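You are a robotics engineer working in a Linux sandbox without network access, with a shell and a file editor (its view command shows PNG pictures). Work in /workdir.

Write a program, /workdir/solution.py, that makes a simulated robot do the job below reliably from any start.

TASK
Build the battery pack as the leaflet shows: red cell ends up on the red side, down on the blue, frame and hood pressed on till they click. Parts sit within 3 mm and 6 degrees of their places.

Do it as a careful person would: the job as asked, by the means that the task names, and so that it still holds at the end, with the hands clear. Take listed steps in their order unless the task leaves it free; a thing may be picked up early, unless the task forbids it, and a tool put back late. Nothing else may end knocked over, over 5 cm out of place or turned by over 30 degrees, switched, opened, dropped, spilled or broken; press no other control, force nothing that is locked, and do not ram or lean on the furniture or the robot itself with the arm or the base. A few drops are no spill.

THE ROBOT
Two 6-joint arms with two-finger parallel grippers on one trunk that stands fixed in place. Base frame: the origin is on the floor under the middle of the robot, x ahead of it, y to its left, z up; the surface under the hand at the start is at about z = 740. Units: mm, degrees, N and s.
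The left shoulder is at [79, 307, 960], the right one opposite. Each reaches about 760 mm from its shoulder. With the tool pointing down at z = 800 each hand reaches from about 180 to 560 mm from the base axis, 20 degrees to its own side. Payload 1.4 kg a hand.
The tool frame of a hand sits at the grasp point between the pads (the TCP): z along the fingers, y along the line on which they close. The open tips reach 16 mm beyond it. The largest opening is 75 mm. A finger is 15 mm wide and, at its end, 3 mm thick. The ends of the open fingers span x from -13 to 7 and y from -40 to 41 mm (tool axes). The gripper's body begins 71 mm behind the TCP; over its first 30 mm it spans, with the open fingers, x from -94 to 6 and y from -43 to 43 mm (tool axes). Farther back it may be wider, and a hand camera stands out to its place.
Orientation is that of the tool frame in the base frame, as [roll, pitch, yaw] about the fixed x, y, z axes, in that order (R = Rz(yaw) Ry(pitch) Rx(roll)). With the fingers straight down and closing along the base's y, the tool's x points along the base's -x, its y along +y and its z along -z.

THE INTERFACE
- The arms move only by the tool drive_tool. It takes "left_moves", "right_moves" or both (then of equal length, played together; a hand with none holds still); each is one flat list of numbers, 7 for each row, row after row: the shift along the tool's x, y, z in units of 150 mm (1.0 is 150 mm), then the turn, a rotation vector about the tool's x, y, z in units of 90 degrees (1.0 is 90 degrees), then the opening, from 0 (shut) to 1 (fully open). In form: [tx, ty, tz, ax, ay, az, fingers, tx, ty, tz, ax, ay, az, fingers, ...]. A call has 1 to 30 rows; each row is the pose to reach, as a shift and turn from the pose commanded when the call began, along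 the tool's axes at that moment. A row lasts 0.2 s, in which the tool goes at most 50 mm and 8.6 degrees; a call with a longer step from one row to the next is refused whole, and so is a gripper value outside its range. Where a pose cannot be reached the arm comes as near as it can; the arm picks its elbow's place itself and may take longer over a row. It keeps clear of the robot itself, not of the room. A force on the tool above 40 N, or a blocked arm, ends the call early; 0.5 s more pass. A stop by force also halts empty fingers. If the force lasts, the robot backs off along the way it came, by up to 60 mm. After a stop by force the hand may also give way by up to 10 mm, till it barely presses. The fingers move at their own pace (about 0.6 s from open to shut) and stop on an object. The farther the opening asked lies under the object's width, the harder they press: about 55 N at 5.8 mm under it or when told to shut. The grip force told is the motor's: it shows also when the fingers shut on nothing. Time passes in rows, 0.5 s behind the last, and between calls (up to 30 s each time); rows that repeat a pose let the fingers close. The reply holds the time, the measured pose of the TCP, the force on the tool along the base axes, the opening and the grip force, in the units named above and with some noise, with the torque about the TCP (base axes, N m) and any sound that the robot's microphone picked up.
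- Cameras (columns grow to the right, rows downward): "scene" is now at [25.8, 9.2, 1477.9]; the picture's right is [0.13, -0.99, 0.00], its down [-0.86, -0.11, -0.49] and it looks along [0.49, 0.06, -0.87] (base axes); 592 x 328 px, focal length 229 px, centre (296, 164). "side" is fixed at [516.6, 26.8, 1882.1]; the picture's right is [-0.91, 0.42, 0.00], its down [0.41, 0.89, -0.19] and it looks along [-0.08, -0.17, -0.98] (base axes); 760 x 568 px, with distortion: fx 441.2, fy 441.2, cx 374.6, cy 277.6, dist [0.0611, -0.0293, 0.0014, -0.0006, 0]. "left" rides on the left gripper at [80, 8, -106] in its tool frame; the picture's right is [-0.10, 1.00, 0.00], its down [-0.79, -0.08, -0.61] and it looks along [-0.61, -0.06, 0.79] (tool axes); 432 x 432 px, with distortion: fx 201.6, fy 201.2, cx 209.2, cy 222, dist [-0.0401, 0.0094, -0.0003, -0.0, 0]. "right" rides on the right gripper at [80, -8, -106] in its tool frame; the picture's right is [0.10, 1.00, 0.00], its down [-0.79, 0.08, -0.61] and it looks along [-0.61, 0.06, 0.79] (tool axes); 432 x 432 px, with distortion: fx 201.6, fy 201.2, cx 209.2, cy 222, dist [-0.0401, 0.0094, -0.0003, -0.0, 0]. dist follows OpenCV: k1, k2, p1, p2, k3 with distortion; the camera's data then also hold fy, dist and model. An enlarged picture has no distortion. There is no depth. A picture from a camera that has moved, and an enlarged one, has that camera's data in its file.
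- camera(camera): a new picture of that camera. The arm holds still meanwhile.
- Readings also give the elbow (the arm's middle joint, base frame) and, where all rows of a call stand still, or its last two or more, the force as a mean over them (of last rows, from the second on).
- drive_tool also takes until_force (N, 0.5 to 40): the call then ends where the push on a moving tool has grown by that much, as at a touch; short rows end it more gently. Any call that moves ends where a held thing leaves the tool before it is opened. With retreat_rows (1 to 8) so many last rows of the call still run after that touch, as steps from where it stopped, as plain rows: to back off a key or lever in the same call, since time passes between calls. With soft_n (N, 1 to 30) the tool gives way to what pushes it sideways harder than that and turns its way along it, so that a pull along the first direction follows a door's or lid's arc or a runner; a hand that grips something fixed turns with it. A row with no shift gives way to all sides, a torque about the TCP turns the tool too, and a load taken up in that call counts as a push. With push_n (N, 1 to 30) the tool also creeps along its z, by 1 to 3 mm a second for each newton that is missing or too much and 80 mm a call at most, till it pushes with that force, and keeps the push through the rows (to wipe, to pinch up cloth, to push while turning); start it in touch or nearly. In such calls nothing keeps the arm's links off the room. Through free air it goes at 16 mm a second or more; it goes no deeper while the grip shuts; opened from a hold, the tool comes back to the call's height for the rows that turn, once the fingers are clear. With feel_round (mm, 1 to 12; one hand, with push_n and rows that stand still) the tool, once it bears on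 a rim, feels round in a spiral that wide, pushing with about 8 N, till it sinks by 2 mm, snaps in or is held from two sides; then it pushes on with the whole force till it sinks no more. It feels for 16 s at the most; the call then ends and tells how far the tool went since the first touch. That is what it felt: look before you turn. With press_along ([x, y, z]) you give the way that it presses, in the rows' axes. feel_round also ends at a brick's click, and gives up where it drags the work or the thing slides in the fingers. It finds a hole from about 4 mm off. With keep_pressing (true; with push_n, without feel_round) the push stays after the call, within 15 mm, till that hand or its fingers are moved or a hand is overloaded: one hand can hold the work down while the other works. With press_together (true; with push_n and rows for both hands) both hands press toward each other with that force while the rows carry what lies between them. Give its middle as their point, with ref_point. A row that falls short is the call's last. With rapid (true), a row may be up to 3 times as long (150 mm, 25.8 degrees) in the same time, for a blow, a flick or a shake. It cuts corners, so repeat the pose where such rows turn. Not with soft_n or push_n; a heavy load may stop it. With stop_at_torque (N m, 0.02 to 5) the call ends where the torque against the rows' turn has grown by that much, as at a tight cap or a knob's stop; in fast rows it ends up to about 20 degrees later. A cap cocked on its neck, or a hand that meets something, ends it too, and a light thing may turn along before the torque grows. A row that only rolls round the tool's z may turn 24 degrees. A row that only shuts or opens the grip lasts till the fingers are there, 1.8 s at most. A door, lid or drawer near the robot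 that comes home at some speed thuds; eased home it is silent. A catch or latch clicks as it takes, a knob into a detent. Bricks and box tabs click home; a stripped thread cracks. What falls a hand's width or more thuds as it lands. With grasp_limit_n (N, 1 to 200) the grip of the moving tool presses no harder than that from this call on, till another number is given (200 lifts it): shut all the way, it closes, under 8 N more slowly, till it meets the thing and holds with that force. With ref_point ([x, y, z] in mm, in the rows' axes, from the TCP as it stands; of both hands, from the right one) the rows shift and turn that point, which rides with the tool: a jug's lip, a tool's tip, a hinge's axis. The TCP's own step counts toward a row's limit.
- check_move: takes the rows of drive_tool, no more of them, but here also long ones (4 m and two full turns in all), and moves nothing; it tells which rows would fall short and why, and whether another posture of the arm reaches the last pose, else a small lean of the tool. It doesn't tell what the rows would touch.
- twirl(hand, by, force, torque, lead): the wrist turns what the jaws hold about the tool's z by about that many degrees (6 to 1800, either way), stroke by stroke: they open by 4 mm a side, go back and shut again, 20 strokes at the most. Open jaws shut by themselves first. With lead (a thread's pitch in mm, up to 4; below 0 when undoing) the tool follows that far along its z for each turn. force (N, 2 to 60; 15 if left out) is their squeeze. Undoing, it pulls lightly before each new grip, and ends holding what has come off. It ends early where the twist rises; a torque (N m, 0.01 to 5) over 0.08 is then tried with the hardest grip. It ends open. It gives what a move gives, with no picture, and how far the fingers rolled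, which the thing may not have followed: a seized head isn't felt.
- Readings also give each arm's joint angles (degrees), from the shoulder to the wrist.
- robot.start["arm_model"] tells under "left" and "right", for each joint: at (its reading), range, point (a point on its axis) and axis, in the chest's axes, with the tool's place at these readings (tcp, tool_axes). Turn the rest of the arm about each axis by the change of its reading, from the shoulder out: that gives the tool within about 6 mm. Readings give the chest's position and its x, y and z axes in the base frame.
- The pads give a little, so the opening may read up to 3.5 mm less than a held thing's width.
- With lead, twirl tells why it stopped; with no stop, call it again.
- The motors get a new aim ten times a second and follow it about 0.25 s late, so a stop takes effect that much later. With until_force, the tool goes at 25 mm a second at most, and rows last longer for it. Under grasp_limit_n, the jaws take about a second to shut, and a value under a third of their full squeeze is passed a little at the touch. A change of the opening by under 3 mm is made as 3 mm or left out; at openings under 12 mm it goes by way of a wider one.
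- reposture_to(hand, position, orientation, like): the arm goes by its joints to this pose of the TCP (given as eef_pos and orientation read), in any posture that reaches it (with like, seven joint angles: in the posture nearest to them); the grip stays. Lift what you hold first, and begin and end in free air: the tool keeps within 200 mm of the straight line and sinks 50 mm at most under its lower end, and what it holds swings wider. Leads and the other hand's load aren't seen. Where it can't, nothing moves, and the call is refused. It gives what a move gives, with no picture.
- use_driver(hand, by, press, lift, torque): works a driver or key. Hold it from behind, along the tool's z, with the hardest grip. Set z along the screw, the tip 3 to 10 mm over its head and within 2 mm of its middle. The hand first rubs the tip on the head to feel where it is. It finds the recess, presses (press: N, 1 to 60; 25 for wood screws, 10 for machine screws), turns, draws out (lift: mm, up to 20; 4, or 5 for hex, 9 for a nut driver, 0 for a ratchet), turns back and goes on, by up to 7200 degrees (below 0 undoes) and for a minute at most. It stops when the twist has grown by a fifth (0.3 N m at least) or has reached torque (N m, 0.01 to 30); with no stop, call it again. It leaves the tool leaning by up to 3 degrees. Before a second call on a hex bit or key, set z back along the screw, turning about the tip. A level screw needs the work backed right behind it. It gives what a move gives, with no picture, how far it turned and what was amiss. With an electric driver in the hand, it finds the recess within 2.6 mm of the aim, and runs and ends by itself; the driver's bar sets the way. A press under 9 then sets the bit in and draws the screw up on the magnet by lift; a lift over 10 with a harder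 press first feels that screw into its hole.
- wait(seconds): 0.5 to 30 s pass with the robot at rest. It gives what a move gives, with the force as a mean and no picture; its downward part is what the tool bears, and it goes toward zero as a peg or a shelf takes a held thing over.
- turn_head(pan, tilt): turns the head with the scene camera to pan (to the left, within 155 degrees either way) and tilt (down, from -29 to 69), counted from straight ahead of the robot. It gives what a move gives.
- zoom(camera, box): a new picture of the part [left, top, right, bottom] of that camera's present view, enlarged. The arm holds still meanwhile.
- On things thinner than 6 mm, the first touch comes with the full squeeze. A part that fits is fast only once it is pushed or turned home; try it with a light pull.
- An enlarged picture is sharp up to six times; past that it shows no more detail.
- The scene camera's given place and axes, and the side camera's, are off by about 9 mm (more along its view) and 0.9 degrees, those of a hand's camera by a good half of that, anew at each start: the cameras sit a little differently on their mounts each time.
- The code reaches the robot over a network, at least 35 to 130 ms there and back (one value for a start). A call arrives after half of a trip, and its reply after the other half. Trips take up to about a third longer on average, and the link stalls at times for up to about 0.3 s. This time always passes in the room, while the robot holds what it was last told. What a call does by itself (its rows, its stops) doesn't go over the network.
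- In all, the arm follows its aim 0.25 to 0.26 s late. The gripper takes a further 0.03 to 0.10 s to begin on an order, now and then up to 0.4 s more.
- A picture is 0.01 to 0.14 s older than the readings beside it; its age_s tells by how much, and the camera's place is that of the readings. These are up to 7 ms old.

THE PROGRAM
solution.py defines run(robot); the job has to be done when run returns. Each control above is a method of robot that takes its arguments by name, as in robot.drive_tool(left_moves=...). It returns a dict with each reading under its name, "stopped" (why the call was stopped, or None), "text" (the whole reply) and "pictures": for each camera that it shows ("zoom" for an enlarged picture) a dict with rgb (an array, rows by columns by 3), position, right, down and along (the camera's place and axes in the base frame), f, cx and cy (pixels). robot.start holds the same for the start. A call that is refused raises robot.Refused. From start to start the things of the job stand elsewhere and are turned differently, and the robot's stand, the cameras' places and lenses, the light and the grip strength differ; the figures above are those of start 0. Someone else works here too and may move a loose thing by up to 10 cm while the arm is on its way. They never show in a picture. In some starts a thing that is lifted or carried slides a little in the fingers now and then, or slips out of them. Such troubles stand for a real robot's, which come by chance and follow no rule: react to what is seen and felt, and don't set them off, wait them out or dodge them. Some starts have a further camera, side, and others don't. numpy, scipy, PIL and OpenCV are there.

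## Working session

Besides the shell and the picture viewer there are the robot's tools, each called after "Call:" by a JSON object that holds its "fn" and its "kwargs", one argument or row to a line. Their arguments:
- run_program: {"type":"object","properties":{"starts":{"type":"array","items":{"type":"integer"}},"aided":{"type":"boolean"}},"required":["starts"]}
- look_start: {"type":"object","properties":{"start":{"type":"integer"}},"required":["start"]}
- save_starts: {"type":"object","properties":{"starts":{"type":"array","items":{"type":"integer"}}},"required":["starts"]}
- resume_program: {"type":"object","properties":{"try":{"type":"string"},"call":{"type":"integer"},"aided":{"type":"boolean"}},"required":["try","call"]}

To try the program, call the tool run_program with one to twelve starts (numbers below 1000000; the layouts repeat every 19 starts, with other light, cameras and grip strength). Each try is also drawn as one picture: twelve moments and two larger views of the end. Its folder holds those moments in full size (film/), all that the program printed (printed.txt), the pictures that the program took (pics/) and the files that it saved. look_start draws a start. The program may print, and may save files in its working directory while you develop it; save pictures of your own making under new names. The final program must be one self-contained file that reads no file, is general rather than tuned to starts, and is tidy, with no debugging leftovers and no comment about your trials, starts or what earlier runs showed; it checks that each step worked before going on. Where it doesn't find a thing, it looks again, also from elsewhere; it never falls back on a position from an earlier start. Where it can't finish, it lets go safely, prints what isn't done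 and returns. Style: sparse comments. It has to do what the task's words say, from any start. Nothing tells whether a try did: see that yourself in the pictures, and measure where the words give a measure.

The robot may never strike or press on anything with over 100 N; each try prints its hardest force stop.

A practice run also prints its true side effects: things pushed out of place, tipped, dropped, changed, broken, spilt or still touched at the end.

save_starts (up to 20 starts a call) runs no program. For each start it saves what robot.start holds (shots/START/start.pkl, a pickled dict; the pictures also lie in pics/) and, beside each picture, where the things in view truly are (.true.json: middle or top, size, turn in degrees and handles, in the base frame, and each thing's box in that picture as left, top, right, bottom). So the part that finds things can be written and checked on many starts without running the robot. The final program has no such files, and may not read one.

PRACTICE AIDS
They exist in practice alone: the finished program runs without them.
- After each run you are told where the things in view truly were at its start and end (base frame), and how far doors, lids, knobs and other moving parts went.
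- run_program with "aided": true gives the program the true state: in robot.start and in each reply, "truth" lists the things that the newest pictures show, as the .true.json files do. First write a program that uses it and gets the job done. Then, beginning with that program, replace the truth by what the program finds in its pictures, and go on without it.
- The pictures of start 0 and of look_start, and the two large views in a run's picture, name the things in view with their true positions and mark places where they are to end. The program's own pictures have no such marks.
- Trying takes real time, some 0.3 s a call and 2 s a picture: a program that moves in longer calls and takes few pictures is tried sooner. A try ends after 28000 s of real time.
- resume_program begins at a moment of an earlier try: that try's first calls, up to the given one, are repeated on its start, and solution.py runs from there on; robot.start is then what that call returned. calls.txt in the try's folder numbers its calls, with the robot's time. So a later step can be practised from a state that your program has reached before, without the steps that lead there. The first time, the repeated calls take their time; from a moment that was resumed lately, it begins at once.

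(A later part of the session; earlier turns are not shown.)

```bash
cd /workdir && cat eyes.py
```

```text
from arm import *  #dev

PARK = np.array([85, -10, 80, 75, 0, 0.])
# What the filter estimates: each arm's bias, the places of the base and of a loose thing, and the seat of a part in the fingers.
BIAS, BASE, LOOSE, HOLD = np.arange(18).reshape(2, 9), np.arange(18, 21), np.arange(21, 24), np.arange(24, 30)


def bias_doubt():
    """Covariance of an arm's bias. Hand down in front of the shoulder, the readings are right to some millimetres."""
    spread = np.diag([.7, 1.2, 1.2, 3.5, 2, 3, 4, 4, 2.5])
    spread[6:] -= jacobian(np.array([0, 25, 75, 80, 0, 0.]))[:3] @ spread[:6]
    return spread @ spread.T


def tipping(pivot, axis, angle):
    """Covariance of a pose that may be tipped by about that angle about an axis through the pivot."""
    way = np.r_[np.cross(pivot, axis) * DEG, axis] * angle
    return np.outer(way, way)


class Workplace(Planner):
    """Keeps the planner's knowledge up to date from the cameras."""

    def __init__(self, robot):
        super().__init__()
        self.robot, self.arms = robot, [Arm(robot, 'left'), Arm(robot, 'right')]
        self.todo, self.seating, self.refuted = list(SEATS), None, []
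        self.pairs, self.sighted, self.bench_map = {}, False, None
        self.doubt = block_diag(bias_doubt(), bias_doubt(), np.diag(np.r_[20, 20, 2, np.zeros(9)] ** 2))

    def other(self, arm):
        return self.arms[arm is self.arms[0]]

    def travel(self, arm, goal, opening=None):
        self.park(self.other(arm))
        self.move(arm, goal, opening)

    def beside(self, arm, plan, *args):
        """Plan for one arm with the other one's hand in the way."""
        other = self.other(arm)
        self.hands = [] if other.parked else [Thing('hand', other.tcp, gripper_shape(other.width, True))]
        self.hands += [Thing(other.held.kind, other.tcp @ inv(other.hold))] if other.held else []
        result, self.hands = plan(arm, *args), []
        return result

    def move(self, arm, goal, opening=None):
        for _ in range(2):
            if arm.unsure:
                arm.jump(arm.q)
            path = self.beside(arm, self.path, goal)
            if path is None:
                raise Trouble('there is no clear way for the %s arm' % arm.name)
            arm.sweep(path, opening)
            if not arm.unsure:
                return

    def park(self, arm):
        if not arm.parked:
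            q = PARK * (arm.side, 1, 1, 1, 1, 1)
            if self.base:
                self.move(arm, fk(arm.foot, q))
            else:
                arm.jump(q)
            arm.parked = True

    def head_view(self, pan, tilt):
        self.robot.turn_head(pan=pan, tilt=tilt)
        full = self.robot.camera(camera='scene')['pictures']['scene']
        view = View(full)
        uv = view.pixel(apply(inv(view.cam), grid((160, 870), (-660, 730), (TABLE, TABLE + 75))))
        lo, hi, size = np.maximum(uv.min(0), 0), np.minimum(uv.max(0), view.size), view.size * view.f / 800
        count = np.ceil((hi - lo - 6) / (size - 6)).astype(int)
        corners = grid(*(np.linspace(lo[i], hi[i] - size[i], count[i]) for i in (0, 1)), 0)[:, :2]
        tiles = [self.robot.zoom(camera='scene', box=np.r_[c, c + size].tolist())['pictures']['zoom'] for c in corners]
        pickle.dump((full, tiles), open('survey%d.pkl' % len(glob.glob('survey*')), 'wb'))  #dev
        log('  truth', len(glob.glob('survey*')) - 1, truths(self.robot.camera(camera='scene')))  #dev
        return View(stitch(full, tiles))

    def survey(self):
        """Find the base and all parts that are not yet in the pack."""
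        for arm, slots in zip(self.arms, BIAS):
            self.park(arm)
            self.doubt[slots, slots] += (arm.bias - arm.trusted) ** 2
            arm.bias = arm.trusted
        kinds, best = [kind for kind, _ in self.todo] + ['holder'], []
        for pan, tilt in ((0, 55), (20, 62), (-20, 48)):
            survey = Survey(self.head_view(pan, tilt))
            if not self.base:
                self.base = survey.find_base()
                if not self.base:
                    continue
                self.walls, self.bench_map = survey.walls, survey.bench
                self.bench = cv2.convexHull(survey.xy[survey.bench].astype(np.float32))
            back = self.base.rough @ inv(self.base.T)
            pack = [Thing(t.kind, back @ t.T, t.shape) for t in [self.base] + self.placed]
            best = max(best, survey.find_parts(kinds, pack, self.refuted), key=len)
            if len(best) >= len(kinds) - bool(self.seating):
                break
        self.loose = best
        self.share_cells()
        if self.base:
            self.align()
        log('survey', [(t.kind, np.round(t.centre).astype(int).tolist(), int(lean(t.T))) for t in self.loose])  #dev

    def share_cells(self):
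        """The cells are all alike: one that lies, or stands the wrong way up, goes to the row that lacks one."""
        lacking, spare = [kind for kind, _ in self.todo if kind in CELLS], []
        for cell in [t for t in self.loose if t.kind in CELLS]:
            if cell.kind in lacking and lean(cell.T) < 45:
                lacking.remove(cell.kind)
            else:
                spare.append(cell)
        for cell, kind in zip(spare, lacking):
            if cell.kind != kind:
                self.loose[self.loose.index(cell)] = cell.reversed()

    def search_by_hand(self, kind):
        """Look over the bench with the hand cameras for a part that the head camera does not show."""
        self.refuted = []
        for arm in self.arms:
            for T in (self.vantage(arm, self.base.centre), self.overlook(arm, np.array([480, 260 * arm.side, TABLE]))):
                if T is None or any(t.kind == kind for t in self.loose):
                    continue
                self.travel(arm, T, 75)
                survey = Survey(arm.wide_view(), self.bench_map)
                for thing in survey.find_parts([kind], [self.base] + self.placed + self.loose):
                    thing.rough = None
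                    self.loose.append(thing)
                    log('  found by hand', thing.kind, thing.centre, lean(thing.T))  #dev
                self.share_cells()

    def align(self):
        """Correct what the head camera saw by what the hand cameras have seen since."""
        self.pairs['base'] = (self.base.rough[:2, 3], self.base.T[:2, 3])
        head, hand = np.moveaxis(list(self.pairs.values()), 1, 0)

        def kernel(a, b):
            return 25 ** 2 + (a - head[0]) @ (b - head[0]).T * .02 ** 2
        weights = np.linalg.solve(kernel(head, head) + 9 * np.eye(len(head)), hand - head)
        for thing in self.loose + self.walls:
            if thing.rough is not None:
                thing.T = shift(*(kernel(thing.rough[None, :2, 3], head) @ weights)[0], 0) @ thing.rough

    def occluders(self, arm, view, thing):
        eye, far = inv(view.cam), norm(thing.centre - view.cam[:3, 3]) + 80
        out = [(t.shape, eye @ t.T) for t in [self.base] + self.placed + self.loose
               if t is not thing and norm(t.centre - view.cam[:3, 3]) < far]
        return out + [(gripper_shape(each.width, each is not arm), eye @ each.tcp) for each in self.arms
                      if each is arm or not each.parked]

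    @staticmethod
    def frame_points(things, margin):
        corners = np.vstack([apply(t.T, t.shape.corners() * ((.65, .7, 1) if t.kind == 'base' else 1)) for t in things])
        return (corners[:, None] + margin * np.r_[np.eye(3), -np.eye(3)]).reshape(-1, 3)

    def find(self, arm, view, thing, doubt, choices):
        """Fit a thing that lies within doubt mm of a pose in one of these lists; gives its pose in the camera's frame."""
        others, eye = self.occluders(arm, view, thing), inv(view.cam)
        middle = apply(eye, thing.centre)
        way, pixels, best = middle / norm(middle), view.f / norm(middle), (None, -1, None)
        spread = np.r_[[max(doubt, 3)] * 3, [2.5 if doubt > 5 or thing is arm.held else 1.5] * 3]
        for poses in choices:
            poses = [eye @ T for T in poses]
            if doubt > 5:
                rolls = (0, -3, 3) if doubt > 15 else (0,)
                poses = [shift(*way * d) @ twist(np.r_[0, 0, 0, way * roll]) @ T for T in poses for roll in rolls
                         for d in np.linspace(-doubt, doubt, 5 if doubt > 15 else 3) * .7]
            T = slide(view, thing.shape, poses, doubt * pixels, others)
            fit = refine(view, thing.shape, T, spread, others, (9, 6, 4, 3) if doubt > 5 else (6, 4, 3))
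            best = max(best, fit, key=lambda c: c[1])
            if best[1] > .66:
                return best
        for step in np.r_[np.eye(3), -np.eye(3)] * 7 if doubt > 5 else ():
            best = max(best, refine(view, thing.shape, best[0] @ shift(*step), spread, others, (6, 4, 3)), key=lambda c: c[1])
        return best

    @staticmethod
    def swung(arm, thing):
        """Lists of poses to try for a thing: as it is known, then turned ever farther about the fingers or on the bench."""
        pivot = apply(arm.tcp, (0, 0, 11)) if thing is arm.held else thing.centre

        def turned(axis, angles):
            return [shift(*pivot) @ twist(np.r_[0, 0, 0, axis * a]) @ shift(*-pivot) @ thing.T for a in angles]
        choices = [[thing.T]]
        if thing.kind != 'base' and (thing.kind not in CELLS or thing is not arm.held and lean(thing.T) > 30):
            choices += [turned(thing.T[:3, 2] if thing is arm.held else np.eye(3)[2], (a, -a)) for a in (6, 12, 18, 24)]
        if thing is arm.held:
            choices += [turned(arm.tcp[:3, 1], (a, -a)) for a in (7, 14, 22, 30)]
        return choices

    def find_handle(self, arm, hood):
        """From afar the hood's two ends look alike: turn it about if the handle shows at the other one."""
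        view = arm.look(self.frame_points([hood], 25))
        seen = self.find(arm, view, hood, 18, self.swung(arm, hood))[0]
        turn = shift(0, 0, 41.5) @ twist(np.r_[0, 0, 0, 180 * hood.T[2, :3]]) @ shift(0, 0, -41.5)
        others = self.occluders(arm, view, hood)
        shown = [refine(view, HANDLE, T, (2, 2, 2, .3, .3, .3), others + [(hood.shape, T)], (5, 3))[1] or .4 for T in (seen, seen @ turn)]
        log('  handle', snap('handle', view, [(hood.shape, seen)]), shown)  #dev
        if shown[1] > shown[0] + .05:
            hood.T = hood.T @ turn
            hood.rough = None if hood.rough is None else hood.rough @ turn

    def carry_on(self):
        for arm in self.arms:
            if arm.held:
                arm.held.T = arm.tcp @ inv(arm.hold)

    def observe(self, arm, things, doubt):
        """Take a picture of these things, which lie within doubt mm of their known places; tells which were seen."""
        self.carry_on()
        view = arm.look(self.frame_points(things, max(doubt, 4)))
        self.carry_on()
        return [self.locate(arm, view, thing, doubt if thing is things[0] else min(doubt, 6)) for thing in things]

    def locate(self, arm, view, thing, doubt):
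        seen, quality, information = self.find(arm, view, thing, doubt, self.swung(arm, thing)[:None if doubt > 5 else 1])
        n = snap(thing.kind, view, [(thing.shape, seen, self.occluders(arm, view, thing))])  #dev
        log('  see', n, arm.name[0], thing.kind, 'q', quality, 'moved', untwist(inv(thing.T) @ view.cam @ seen))  #dev
        rough = thing.rough
        if quality < (.6 if thing.kind in CELLS else .42 if thing.kind == 'hood' else .5):
            return False
        place = view.cam @ seen
        propped = apply(place, thing.middle)[2] - thing.centre[2] > 9 or lean(place @ inv(thing.T)) > 8
        if propped and quality > .66 and thing in self.loose and not any(each.held is thing for each in self.arms):
            log('  PROPPED')  #dev
            thing.T, thing.rough = place, None
            return True
        if not self.learn(arm, thing, seen, information):
            return False
        view.cam = arm.tcp @ arm.mount
        self.carry_on()
        log('      offset', arm.bias, 'at', thing.T[:3, 3], 'left', untwist(inv(thing.T) @ view.cam @ seen), level=2)  #dev
        if thing is self.base and quality > .62:
            arm.trusted, self.sighted = arm.bias, True
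        if thing is not self.base and rough is not None:
            if norm(thing.T[:2, 3] - rough[:2, 3] - self.base.T[:2, 3] + self.base.rough[:2, 3]) < 25:
                self.pairs[len(self.pairs)] = (rough[:2, 3], thing.T[:2, 3])
            thing.rough = None
        self.align()
        return True

    def forget(self, slots, spread):
        self.doubt[slots], self.doubt[:, slots] = 0, 0
        self.doubt[slots, slots] = np.square(spread)

    @staticmethod
    def edge_on(thing, eye):
        """Seen nearly edge on, a flat part may seem tipped about its near edge; gives the covariance of that."""
        x, _, z = thing.shape.boxes[0][1]
        return tipping((x * np.sign(eye[0]), 0, z), (0, 1, 0), 7 * ramp((eye[2] - z) / norm(eye[:2]), .5, .25))

    @staticmethod
    def wobble(thing):
        """Covariance of how a loose thing rests; a cell may lean in the holder."""
        pivot, angle = ((0, 0, 62), 2.5) if thing.kind in CELLS and lean(thing.T) < 30 else (thing.middle, .5)
        up = np.r_[thing.T[2, :3], 0, 0, 0]
        return sum(tipping(pivot, axis, angle) for axis in thing.T[:2, :3]) + np.outer(up, up) * .5 ** 2

    def learn(self, arm, thing, seen, information):
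        """Kalman step from the pose of a thing in the arm's camera."""
        holder = next((each for each in self.arms if each.held is thing), None)
        self.forget(LOOSE, (50, 50, 30))
        for each, joints in zip(self.arms, BIAS[:, :6]):
            moved, each.seen_at = np.abs(each.q - each.seen_at), each.q
            self.doubt[joints, joints] += .03 ** 2
            if moved.max() > .03:
                self.doubt[joints, joints] += (.05 + np.minimum(moved, .5) * (.3, .1, .1, .15, .2, .2)) ** 2
                self.doubt[joints, joints] += min(.005 * norm(moved), .35) ** 2
                self.doubt[HOLD, HOLD] += np.square([.3, .15, .3, .5, .8, .5]) * bool(each.held)

        def tcp(each, x):
            more = x[BIAS[self.arms.index(each)]]
            return fk(each.foot + more[6:], each.q + each.offset + more[:6])

        def slid(T, x):
            return pose(rz(x[2]), T[:3, 3] + (x[0], x[1], 0)) @ pose(T[:3, :3])

        def hold(x):
            return holder.hold @ shift(0, 0, 11) @ twist(x[HOLD]) @ shift(0, 0, -11)

        def miss(x):
            place = tcp(holder, x) @ inv(hold(x)) if holder else slid(thing.T, x[BASE if thing is self.base else LOOSE])
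            return untwist(inv(place) @ tcp(arm, x) @ arm.mount @ seen)
        unit = np.eye(len(self.doubt))
        error = miss(unit[0] * 0)
        J = np.array([miss(step) - error for step in unit * .01]).T * 100
        ray = np.r_[inv(seen)[:3, 3] - thing.middle, 0, 0, 0]
        noise = np.linalg.inv(information) + np.diag([.15, .15, .15, .2, .2, .2]) ** 2 + np.outer(ray, ray) * .005 ** 2
        if holder is arm and thing.kind in FLAT:
            noise += self.edge_on(thing, inv(seen)[:3, 3])
        elif holder is arm and thing.kind == 'hood':
            noise += np.diag([1, .3, 3, .5, .5, 2.5]) ** 2  # its walls' inner edges show through
        elif not holder and thing is not self.base:
            noise += self.wobble(thing)
        S = np.linalg.inv(J @ self.doubt @ J.T + noise)
        if holder and error @ S @ error > 25:
            log('  SLIP', error @ S @ error)  #dev
            self.forget(HOLD, (8, 1, 8, 1.5, 15, 1.5) if thing.kind == 'hood' else (8, 2, 8, 8, 15, 8))
            S = np.linalg.inv(J @ self.doubt @ J.T + noise)
        if error @ S @ error > 60:
            log('  GATE', error @ S @ error)  #dev
            return False
        gain = self.doubt @ J.T @ S
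        x, keep = -gain @ error, unit - gain @ J
        self.doubt = keep @ self.doubt @ keep.T + gain @ noise @ gain.T
        if thing is not self.base and not holder:
            thing.T = slid(thing.T, x[LOOSE])
        if holder:
            holder.hold = hold(x)
        for each, slots in zip(self.arms, BIAS):
            each.bias = each.bias + x[slots]
        before, self.base.T = self.base.T, slid(self.base.T, x[BASE])
        for part in self.placed:
            part.T = self.base.T @ inv(before) @ part.T
        return True

    def calibrate(self, arm):
        """Find the camera's mount from the fingers, then the joint offsets from views of the base."""
        for x, y, z in ((290, 310, 190), (270, 200, 200), (300, 380, 210)):
            if not arm.calibrated:
                self.travel(arm, pose(tool(0, -12), (x, y * arm.side, TABLE + z)), 55)
                arm.find_mount()
        seen = 0
        for how in ((0, 15, 0), (-25, 30, 25), (25, 30, -25), (0, 35, 0), (10, 5, 0)):
            T = self.overlook(arm, self.base.centre, *how)
            if seen < 3 and T is not None:
                self.travel(arm, T)
                seen += self.observe(arm, [self.base], 20 if seen else 45)[0]
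        if not arm.calibrated:
            raise Trouble('the %s camera does not see its fingers' % arm.name)
```

```bash
cd /workdir && cat survey.py && cat arm.py
```

```text
from parts import *  #dev


def stitch(full, tiles):
    """One large picture from enlarged parts of the head camera's view."""
    f = tiles[0]['f']
    k = f / full['f']
    size = tuple(np.round(np.array(full['rgb'].shape[1::-1]) * k).astype(int))
    coarse = cv2.resize(full['rgb'], size, interpolation=cv2.INTER_LINEAR).astype(np.float32)
    out, cx, cy = coarse.copy(), full['cx'] * k, full['cy'] * k
    for tile in tiles:
        s = f / tile['f']
        M = np.array([[s, 0, cx - tile['cx'] * s], [0, s, cy - tile['cy'] * s]])
        part = cv2.warpAffine(tile['rgb'].astype(np.float32), M, size, borderValue=(-1e4,) * 3)
        ok = part[..., 0] >= 0
        out[ok] = part[ok] * np.median((coarse[ok] + 1) / (part[ok] + 1), axis=0)
    return dict(full, rgb=np.clip(out, 0, 255).astype(np.uint8), f=f, cx=cx, cy=cy)


def spread_out(spots, yaws, rest):
    poses = np.tile([pose(rz(a), (0, 0, TABLE)) @ rest for a in yaws], (len(spots), 1, 1, 1))
    poses[..., :2, 3] += np.asarray(spots)[:, None]
    return poses.reshape(-1, 4, 4)


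def loose(T, along, yaw, firm=.3, tilt=.3):
    """Spread of a pose that may slide and turn on the bench, in the thing's own axes."""
    up = np.abs(T[2, :3]) > .7
    return np.r_[np.where(up, firm, along), np.where(up, yaw, tilt)]


def family(kind):
    return 'cell' if kind in CELLS else kind


class Survey:
    """What one picture shows on the bench."""
    STEP = 4.
    # kind, way of resting, colour, height of that colour, size, turns to try, least score, colours if not the shape's
    SOUGHT = [('holder', UPRIGHT, 'yellow', 22, 90, range(0, 180, 4), .55),
              ('frame', UPRIGHT, 'white', 12, 60, range(0, 180, 4), .5),
              ('board', UPRIGHT, 'green', 3, 50, range(0, 360, 6), .45),
              ('red', UPRIGHT, 'red', 8, 50, range(0, 360, 4), .55),
              ('blue', UPRIGHT, 'blue', 8, 50, range(0, 360, 4), .55),
              ('hood', HOOD_LYING, 'clear', 32, 70, range(0, 360, 10), .5),
              ('hood', UPRIGHT, 'clear', 42, 70, range(0, 180, 10), .5),
              ('hood', HOOD_ON_END, 'clear', 54, 70, range(0, 360, 10), .5),
              ('plus', UPRIGHT, 'green', 30, 20, [0], .55),
              ('minus', UPRIGHT, 'green', 45, 20, [0], .5),
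              ('plus', CELL_LYING, 'green', 12, 30, range(0, 360, 10), .55, lying_cell_colours())]
    SOUGHT += [(kind, rest, kind, 16, 40, range(0, 360, 4), .55, fallen_bar_colours(kind, up))
               for kind in BARS for up, rest in BAR_FALLEN.items()]

    def __init__(self, view, bench=None):
        self.view, self.eye = view, inv(view.cam)
        xs, ys = np.arange(130, 900, self.STEP), np.arange(-800, 820, self.STEP)
        self.xy = grid(xs, ys, 0)[:, :2].reshape(len(xs), -1, 2)
        middle = (np.abs(self.xy - (400, 0)) < (170, 400)).all(2) & (self.plan(view.level, 0) > 0)
        self.maps = view.colours(np.median(self.plan(view.img, 0)[middle], axis=0))
        self.bench = bench
        if bench is None:
            self.find_bench()

    def find_bench(self):
        bare = cv2.morphologyEx((self.plan(self.maps['bench'], 0) > .5).astype(np.uint8), cv2.MORPH_OPEN, np.ones((5, 5)))
        label = cv2.connectedComponents(bare, connectivity=4)[1]
        largest = label == np.bincount(label[label > 0]).argmax()
        self.walls = self.find_leaflet() + self.find_bins()
        hull = cv2.convexHull(cv2.findNonZero(largest.astype(np.uint8)))
        self.bench = cv2.fillConvexPoly(np.zeros_like(bare), hull, 1) > 0
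        for wall in self.walls:
            self.bench &= ~self.covered(wall, 0)

    def plan(self, img, z):
        """The picture as a plan of the level z over the bench."""
        uv = self.view.pixel(apply(self.eye, np.dstack([self.xy, np.full(self.xy.shape[:2], TABLE + z)])))
        return (self.view.sample(img, uv).T * self.view.inside(uv, 0).T).T

    def covered(self, thing, z):
        X = np.c_[self.xy.reshape(-1, 2), np.full(self.xy[..., 0].size, TABLE + z)]
        eye = self.view.cam[:3, 3]
        beyond = eye + (X - eye) * (eye[2] - TABLE + 9) / (eye[2] - TABLE - z)
        back = inv(thing.T)
        return thing.shape.hides(apply(back, eye), apply(back, beyond), 2).reshape(self.xy.shape[:2])

    def blobs(self, colour, least):
        mask = cv2.morphologyEx((self.plan(self.maps[colour], 0) > .4).astype(np.uint8), cv2.MORPH_CLOSE, np.ones((3, 3)))
        n, label, stats, _ = cv2.connectedComponentsWithStats(mask)
        return [self.xy[label == i] for i in range(1, n) if stats[i, 4] * self.STEP ** 2 > least]

    def find_leaflet(self):
        found = [b for b in self.blobs('white', 7000) if b[:, 0].max() > 880 and abs(b[:, 1].mean()) < 450]
        if not found:
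            return []
        blob = max(found, key=len)
        foot = np.array([(blob[blob[:, 1] == y, 0].min(), y) for y in np.unique(blob[:, 1])])
        slope, x0 = max(((s, x - s * y) for s in np.arange(-.3, .3, .01) for x, y in foot[::6]),
                        key=lambda line: (np.abs(foot[:, 0] - line[0] * foot[:, 1] - line[1]) < 5).sum())
        ys = foot[np.abs(foot[:, 0] - slope * foot[:, 1] - x0) < 7, 1]
        middle, half = (ys.min() + ys.max()) / 2, max(np.ptp(ys) / 2, 420 - np.ptp(ys) / 2) + 4
        s = Shape()
        s.box(0, 200, -half, half, -10, 300, '')
        return [Thing('wall', pose(rz(-np.arctan(slope) / DEG) @ ry(24), (x0 + slope * middle, middle, TABLE)), s)]

    def find_bins(self):
        walls = []
        for side in (-1, 1):
            found = [b for b in self.blobs('blue', 4000) if side * b[:, 1].mean() > 250]
            if found:
                blob = np.vstack(found)
                x, y = np.percentile(blob[:, 0], .5) - 4, side * (np.percentile(side * blob[:, 1], 1) - 4)
                s = Shape()
                for back, top in ((0, 85), (20, 175), (120, 240)):
                    s.box(0, 500, side * back, side * 350, 0, top, '')
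                walls.append(Thing('wall', shift(x, y, TABLE), s))
        return walls

    def search(self, taken, kind, rest, colour, height, size, yaws, least, colours=None):
        """The best places for one way that a part can rest, each with its score."""
        colours, k = colours or SHAPES[kind], int(size / self.STEP) | 1
        level = self.plan(self.maps[colour], height)
        dense = cv2.blur(level, (k, k)) * self.bench * (cv2.blur(level, (31, 31)) < (.4 if kind in CELLS else 2))
        for other in taken:
            if other.kind not in ('holder', 'hood'):
                dense = dense * ~self.covered(Thing(other.kind, other.T, other.shape.above(20 * (other.kind == 'base'))), height)
        peak = (dense > .08) & (dense > (.35 if kind in CELLS else .75) * cv2.dilate(dense, np.ones((k, k))))
        spots = self.xy[peak][np.argsort(-dense[peak])[:1500]]
        if not len(spots):
            return []
        poses, found = spread_out(spots, yaws, rest), []
        score = np.concatenate([painted(self.view, self.maps, colours, self.eye @ poses[i:i + 4000])
                                for i in range(0, len(poses), 4000)])
        spots, turn = np.repeat(spots, len(yaws), 0), np.arange(len(score)) % len(yaws)
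        for _ in range(12 if kind in CELLS else 1):
            if score.max() < least:
                break
            near = norm(spots - spots[score.argmax()]) < size * .7
            for sector in [turn // 3 == j for j in range(len(yaws) // 3)] if kind == 'hood' else [True]:
                T = poses[np.where(near & sector, score, -1).argmax()]
                found.append(self.fit(kind, T, colours))
                found += [self.fit(kind, perch, colours, bonus) for perch, bonus in self.perches(Thing(kind, T), taken)]
            score[near] = -1
        return found

    def perches(self, thing, supports):
        """Where else along its line of sight a thing may rest: on the holder, the hood or the base's plate."""
        ray = self.view.cam[:3, 3] - thing.centre
        for support in supports:
            top = 10 if support.kind == 'base' else apply(support.T, support.shape.corners())[:, 2].max() - TABLE
            pocket = support.kind == 'holder' and thing.kind in CELLS and lean(thing.T) < 45
            step = ray * (4 if pocket else top) / ray[2]
            under = apply(inv(support.T), np.r_[(thing.centre + step)[:2], TABLE + top - 1])
            if support.kind in ('holder', 'hood', 'base') and support.shape.distance(under) <= 0:
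                yield shift(*step) @ thing.T, .1 * (support.kind != 'hood')

    def fit(self, kind, rest, colours, bonus=0):
        shape, T = SHAPES[kind], self.eye @ rest
        T = slide(self.view, shape, [T], 14 if kind == 'hood' else 6)
        ray = apply(self.view.cam, T[:3, 3]) - self.view.cam[:3, 3]
        T = self.eye @ pose(rest[:3, :3], self.view.cam[:3, 3] + ray * (rest[2, 3] - self.view.cam[2, 3]) / ray[2])
        T, quality, _ = refine(self.view, shape, T, loose(rest, 6, 6), reach=(6, 4, 3))
        thing = Thing(kind, self.view.cam @ T)
        thing.note = (quality, painted(self.view, self.maps, colours, T[None])[0])  #dev
        score = quality + min(1, painted(self.view, self.maps, colours, T[None])[0]) + bonus
        return score * (quality > (.45 if kind in CELLS else .25)), thing

    def find_base(self):
        found = self.search([], 'base', UPRIGHT, 'black', 44, 60, range(-180, 180, 6), .6)
        return found[0][1] if found and found[0][0] > 1 else None

    def find_parts(self, kinds, taken, refuted=()):
        """The listed things, as far as they are seen beside those already taken."""
        self.all = []  #dev
        found = []
        for group in ({'holder'}, {'hood'}, {'cell', *FLAT}):
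            wanted, chosen = [family(kind) for kind in kinds if family(kind) in group], []
            candidates = [(score - .15 * sum(thing.is_like(t) for t in refuted), thing)
                          for how in self.SOUGHT if family(how[0]) in wanted for score, thing in self.search(taken + found, *how)]
            self.all += candidates  #dev
            for score, thing in sorted(candidates, key=lambda c: -c[0]):
                if score > (1.2 if thing.kind in CELLS else 1.1) and family(thing.kind) in wanted:
                    if not any(self.overlap(thing, rival) for rival in chosen):
                        wanted.remove(family(thing.kind))
                        chosen.append(thing)
            found += chosen
        return found

    def overlap(self, thing, other):
        back, eye = inv(other.T), self.view.cam[:3, 3]
        return other.shape.hides(apply(back, eye), apply(back, [eye + (thing.centre - eye) * 1.2]), 0)[0]
from plan import *  #dev
from trace_ import *  #dev

PLAY = np.array([.3, .5, .5, .6, .35, .3])  # degrees by which a joint trails its command
WEIGHTS = dict(plus=.68, minus=.68, frame=.3, red=.3, blue=.3, board=.2, hood=1.2)


class Trouble(Exception):
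    """A step went wrong and has to be begun again."""


class Arm:
    """One arm. Its joints and its foot truly lie off from the readings by a bias that the pictures teach."""

    def __init__(self, robot, name):
        self.robot, self.name, self.side = robot, name, 1 if name == 'left' else -1
        self.origin = np.array([60, 300 * self.side, 960.])
        self.bias, self.trusted, self.lead = np.zeros(9), np.zeros(9), np.array([-PLAY, PLAY])
        self.held, self.hold, self.hop, self.gripped, self.clicks = None, None, None, 0, 0
        self.note(robot.start)
        self.aim, self.opening, self.unsure, self.seen_at, self.shunned = self.q, 75., True, self.q, []
        if name not in robot.start.get('pictures', {}): robot.start.setdefault('pictures', {}).update(robot.camera(camera=name)['pictures'])  #dev
        self.lens = robot.start['pictures'][name]
        self.mount = inv(self.tcp) @ camera_pose(self.lens)
        self.hand, self.calibrated, self.parked = Hand(self.mount), False, False

    def note(self, reply):
        turn = Rotation.from_euler('xyz', reply[self.name + '_orientation'], degrees=True)
        self.q = ik(self.origin, pose(turn.as_matrix(), reply[self.name + '_eef_pos']))[0]
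        self.width = reply[self.name + '_width']
        self.force = np.array(reply.get(self.name + '_mean force', reply[self.name + '_ft_force']))
        self.reply = reply

    @property
    def offset(self):
        return self.bias[:6]

    @property
    def foot(self):
        return self.origin + self.bias[6:]

    @property
    def tcp(self):
        return fk(self.foot, self.q + self.offset)

    def azimuth(self, point):
        return np.arctan2(point[1] - self.foot[1], point[0] - self.foot[0]) / DEG

    def reach(self, T):
        q, room = ik(self.foot, T)
        read = q - self.offset
        bend = np.maximum(read[..., 2] - 13.76, 0) * DEG
        return q, np.minimum(np.minimum(room, 516 * (1 - np.cos(bend / 2)) + 3),
                             2 * np.minimum(read - JOINT_LOW, JOINT_HIGH - read).min(-1))

    def jump(self, q):
        """Go by the joints, which also settles where the arm is commanded to be."""
        T = fk(self.origin, q)
        angles = Rotation.from_matrix(T[:3, :3]).as_euler('xyz', degrees=True)
        self.note(self.robot.reposture_to(hand=self.name, position=T[:3, 3].tolist(), orientation=angles.tolist(),
                                          like=list(self.reply[self.name + '_joint angles'])))
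        self.aim, self.unsure = q, False

    def drive(self, aims, opening=None):
        """Command these joint angles, one row each."""
        self.opening = self.opening if opening is None else float(np.clip(opening, 0, 75))
        pending, calls, last = list(aims)[::-1], [], self.aim
        while pending:
            step = untwist(inv(fk(0, last)) @ fk(0, pending[-1]))
            if norm(step[:3]) > 47 or norm(step[3:]) > 7.6:
                pending.append((last + pending[-1]) / 2)
                continue
            if not calls or len(calls[-1]) == 30 or norm(calls[-1][-1][1][3:]) > 82:
                calls.append([])
                back = inv(fk(0, last))
            last = pending.pop()
            calls[-1].append((last, untwist(back @ fk(0, last))))
        for rows in calls:
            moves = [np.r_[move / ((150,) * 3 + (90,) * 3), self.opening / 75] for _, move in rows]
            self.note(self.robot.drive_tool(**{self.name + '_moves': np.concatenate(moves).tolist()}))
            self.aim, self.parked = rows[-1][0], False
            self.clicks += bool(re.search('heard:.*(snap|click)', self.reply['text']))
            extra(self.reply)  #dev
            if self.reply['stopped'] or re.search('out of reach|leant', self.reply['text']):
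                self.aim, self.unsure = self.q, True
                raise Trouble('the %s arm %s' % (self.name, 'was stopped' if self.reply['stopped'] else 'fell short'))

    def give(self, force, point, q=None):
        """How far the command must lie beyond the joints for the tool's point to push with that force."""
        return jacobian(self.q + self.offset if q is None else q, point)[:3].T @ force / STIFFNESS

    def follow(self, qs, opening=None, free=True):
        """Move through these true postures, leading each joint by its play."""
        sag = 0
        if self.held:
            sag = self.give((0, 0, WEIGHTS[self.held.kind]), apply(inv(self.hold), self.held.middle), qs[-1])
        qs = np.array(qs) - self.offset
        still = np.abs(qs - self.q).max(0) < .05
        lead, last, aims = np.clip(self.aim - self.q - sag, *self.lead), self.q, []
        lead[2:4] = self.lead[:, 2:4].mean(0)
        for q in qs:
            moving = (np.abs(q - last) > .004) & ~still
            lead = np.where(moving, np.where(q > last, self.lead[1], self.lead[0]), lead)
            aims.append(np.where(still, self.q, q) + lead + sag)
            last = q
        before = self.q
        self.drive(aims + aims[-1:], opening)
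        lag = self.aim - self.q - sag
        self.unsure |= free and bool((np.abs(lag - lead)[~still] > 1.3).any())
        if free and not self.unsure:
            for way, known in zip((-1, 1), self.lead):
                sure = (lead == known) & ~still
                known[sure] += ((lag - known) * np.where(np.abs(self.q - before) < .1, .7, .3))[sure]
                known[:] = way * np.clip(way * known, -.3, 1.5)
        log('    mv', self.name[0], 'dq', last - before, 'err', self.q - last, 'lag', lag, level=2)  #dev
        log('    LAG', self.side, *(self.q), *np.sign(lead - self.lead.mean(0)) * ~still, *lag, *(last - before), int(free), int(bool(self.held)))  #dev

    def glide(self, T, pace=8, **how):
        """Straight to T, gently at both ends; pace is in mm or twice degrees for a row."""
        start = self.tcp
        step = untwist(inv(start) @ T)
        t = np.linspace(0, 1, 4 + int(1.5 * max(norm(step[:3]), 2 * norm(step[3:])) / pace))[1:]
        qs, room = ik(self.foot, np.array([start @ twist(step * k) for k in t * t * (3 - 2 * t)]))
        if room.min() < -3:
            raise Trouble('a pose is out of the reach of the %s arm' % self.name)
        self.follow(qs, **how)

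    def rise(self, up):
        """Straight up or, at full stretch, up and toward the shoulder."""
        inward = (self.foot - self.tcp[:3, 3]) * (1, 1, 0)
        for back in (0, .3, .6, 1.2):
            T = shift(*(inward * back / norm(inward) + (0, 0, 1)) * up) @ self.tcp
            if self.reach(T)[1] > min(self.reach(self.tcp)[1] - .5, 2):
                return self.glide(T, 5.5, free=False)

    def sweep(self, qs, opening=None):
        """Along a planned path, gently at both ends."""
        qs = np.r_[[self.q + self.offset], qs]
        Ts = np.array([fk(0, q) for q in qs])
        far = np.maximum(norm(np.diff(Ts[:, :3, 3], axis=0)), 5 * np.abs(np.diff(qs, axis=0)).max(1))
        far = np.r_[0, np.cumsum(far)]
        t = np.linspace(0, 1, 5 + int(far[-1] / (18 if self.held else 24)))[1:]
        at = far[-1] * t * t * (3 - 2 * t)
        self.follow(np.array([np.interp(at, far, joint) for joint in qs.T]).T, opening)

    def nudge(self, T, point, height, turn):
        """Bring a point of the tool to its place in T with as few joints as the leeway in height and turn allows."""
        q = self.q + self.offset
        now, goal = self.tcp @ shift(*point), T @ shift(*point)
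        wanted = np.r_[goal[:3, 3] - now[:3, 3], now[:3, :3] @ untwist(inv(now) @ goal)[3:]]
        leeway = np.array([.25, .25, height, turn, turn, turn])
        J = jacobian(q, point) / leeway[:, None]
        for joints in ([4, 5], [2, 4, 5], [1, 2, 4, 5], [1, 2, 3, 4, 5], [0, 1, 2, 4, 5], [0, 1, 2, 3, 4, 5]):
            step = np.zeros(6)
            step[joints] = np.linalg.lstsq(J[:, joints], wanted / leeway, rcond=1e-4)[0]
            if np.abs(J @ step - wanted / leeway).max() < 1:
                break
        if np.abs(step).max() > 4:
            return self.glide(T, 4)
        self.follow([q + step * k for k in (.1, .4, .8, 1)])

    def downhill(self, point):
        """Shift of a point of the tool for each mm that the shoulder alone lowers it, and the degrees that takes."""
        way = jacobian(self.q + self.offset, point)[:3, 1]
        return way / -way[2], 1 / -way[2]

    def sink(self, point, depth):
        """Lower a point with the shoulder alone, as the wrist sticks and jumps."""
        step = np.eye(6)[1] * self.downhill(point)[1] * depth
        self.follow([self.q + self.offset + step * k for k in np.linspace(0, 1, 6)[1:]], free=False)

    def push(self, force, point):
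        """Press down with a point of the tool, beyond the joints' play, and ease off again."""
        per_newton = self.give((.08 * (force > 8), 0, -1), point)
        play = np.where(per_newton > 0, self.lead[1], self.lead[0]) * np.minimum(np.abs(per_newton) / .15, 1)
        ramp = np.r_[force * np.array([.1, .3, .55, .8, 1, 1, 1, 1]), np.minimum(force, (force * .6, force * .3, 1))]
        start = apply(self.tcp, point)  #dev
        self.drive([self.q + play + per_newton * f for f in ramp])
        self.drive([self.q] * 2)
        log('    push', force, 'moved', apply(self.tcp, point) - start, 'clicks', self.clicks)  #dev

    def set_fingers(self, opening):
        self.drive([self.aim] * 4, opening)

    def zoom(self, box):
        view = View(self.robot.zoom(camera=self.name, box=[float(v) for v in box])['pictures']['zoom'])
        view.cam = self.tcp @ self.mount
        return view

    def wide_view(self):
        size = min(self.lens['rgb'].shape[:2]) - 12
        boxes = [(6, 6, size + 6, size + 6)] + [(x, y, x + 150, y + 150) for x, y, _ in grid(*[np.linspace(6, size - 144, 3)] * 2, 0)]
        full, *tiles = [self.robot.zoom(camera=self.name, box=[float(v) for v in box])['pictures']['zoom'] for box in boxes]
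        view = View(stitch(full, tiles))
        view.cam = self.tcp @ self.mount
        pickle.dump(view.rgb, open('wide%d.pkl' % len(glob.glob('wide*')), 'wb')); snap('wide', view, [])  #dev
        return view

    def pixels(self, points):
        X = apply(inv(self.tcp @ self.mount), points)
        return X[:, :2] / np.maximum(X[:, 2:], 20) * self.lens['f'] + (self.lens['cx'], self.lens['cy'])

    def has_in_view(self, thing):
        uv = self.pixels(apply(thing.T, thing.shape.corners()))
        return ((uv > 0) & (uv < self.lens['rgb'].shape[1::-1])).all(1).mean() > .7

    def look(self, points):
        """An enlarged picture that holds these points of the room."""
        uv, size = self.pixels(points), np.array(self.lens['rgb'].shape[1::-1])
        lo, hi = np.clip(uv.min(0), 0, size), np.clip(uv.max(0), 0, size)
        side = np.clip((hi - lo).max() + 8, 76, size.min() - 60)
        corner = np.clip((lo + hi - side) / 2, 0, size - side)
        return self.zoom(np.r_[corner, corner + side])

    def find_mount(self):
        """Where the camera truly sits, from how it sees the fingers."""
        self.set_fingers(55)
        centre = np.array([self.lens['cx'], self.lens['cy']])
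        view = self.zoom(np.r_[centre - (75, 55), centre + (75, 95)])
        shape, T = finger_outline(self.width), inv(self.mount)
        guess = slide(view, shape, [shift(0, 0, z) @ T for z in range(-18, 19, 3)], 70)
        T, quality, _ = refine(view, shape, guess, (6, 6, 6, .5, .5, .5), reach=(8, 5, 3, 3), prior=T)
        log('mount', self.name, untwist(self.mount @ T), quality)  #dev
        snap('mount', view, [(shape, T)])  #dev
        if quality > .55:
            self.mount, self.calibrated = inv(T), True
            self.hand = Hand(self.mount)
        return self.calibrated
```

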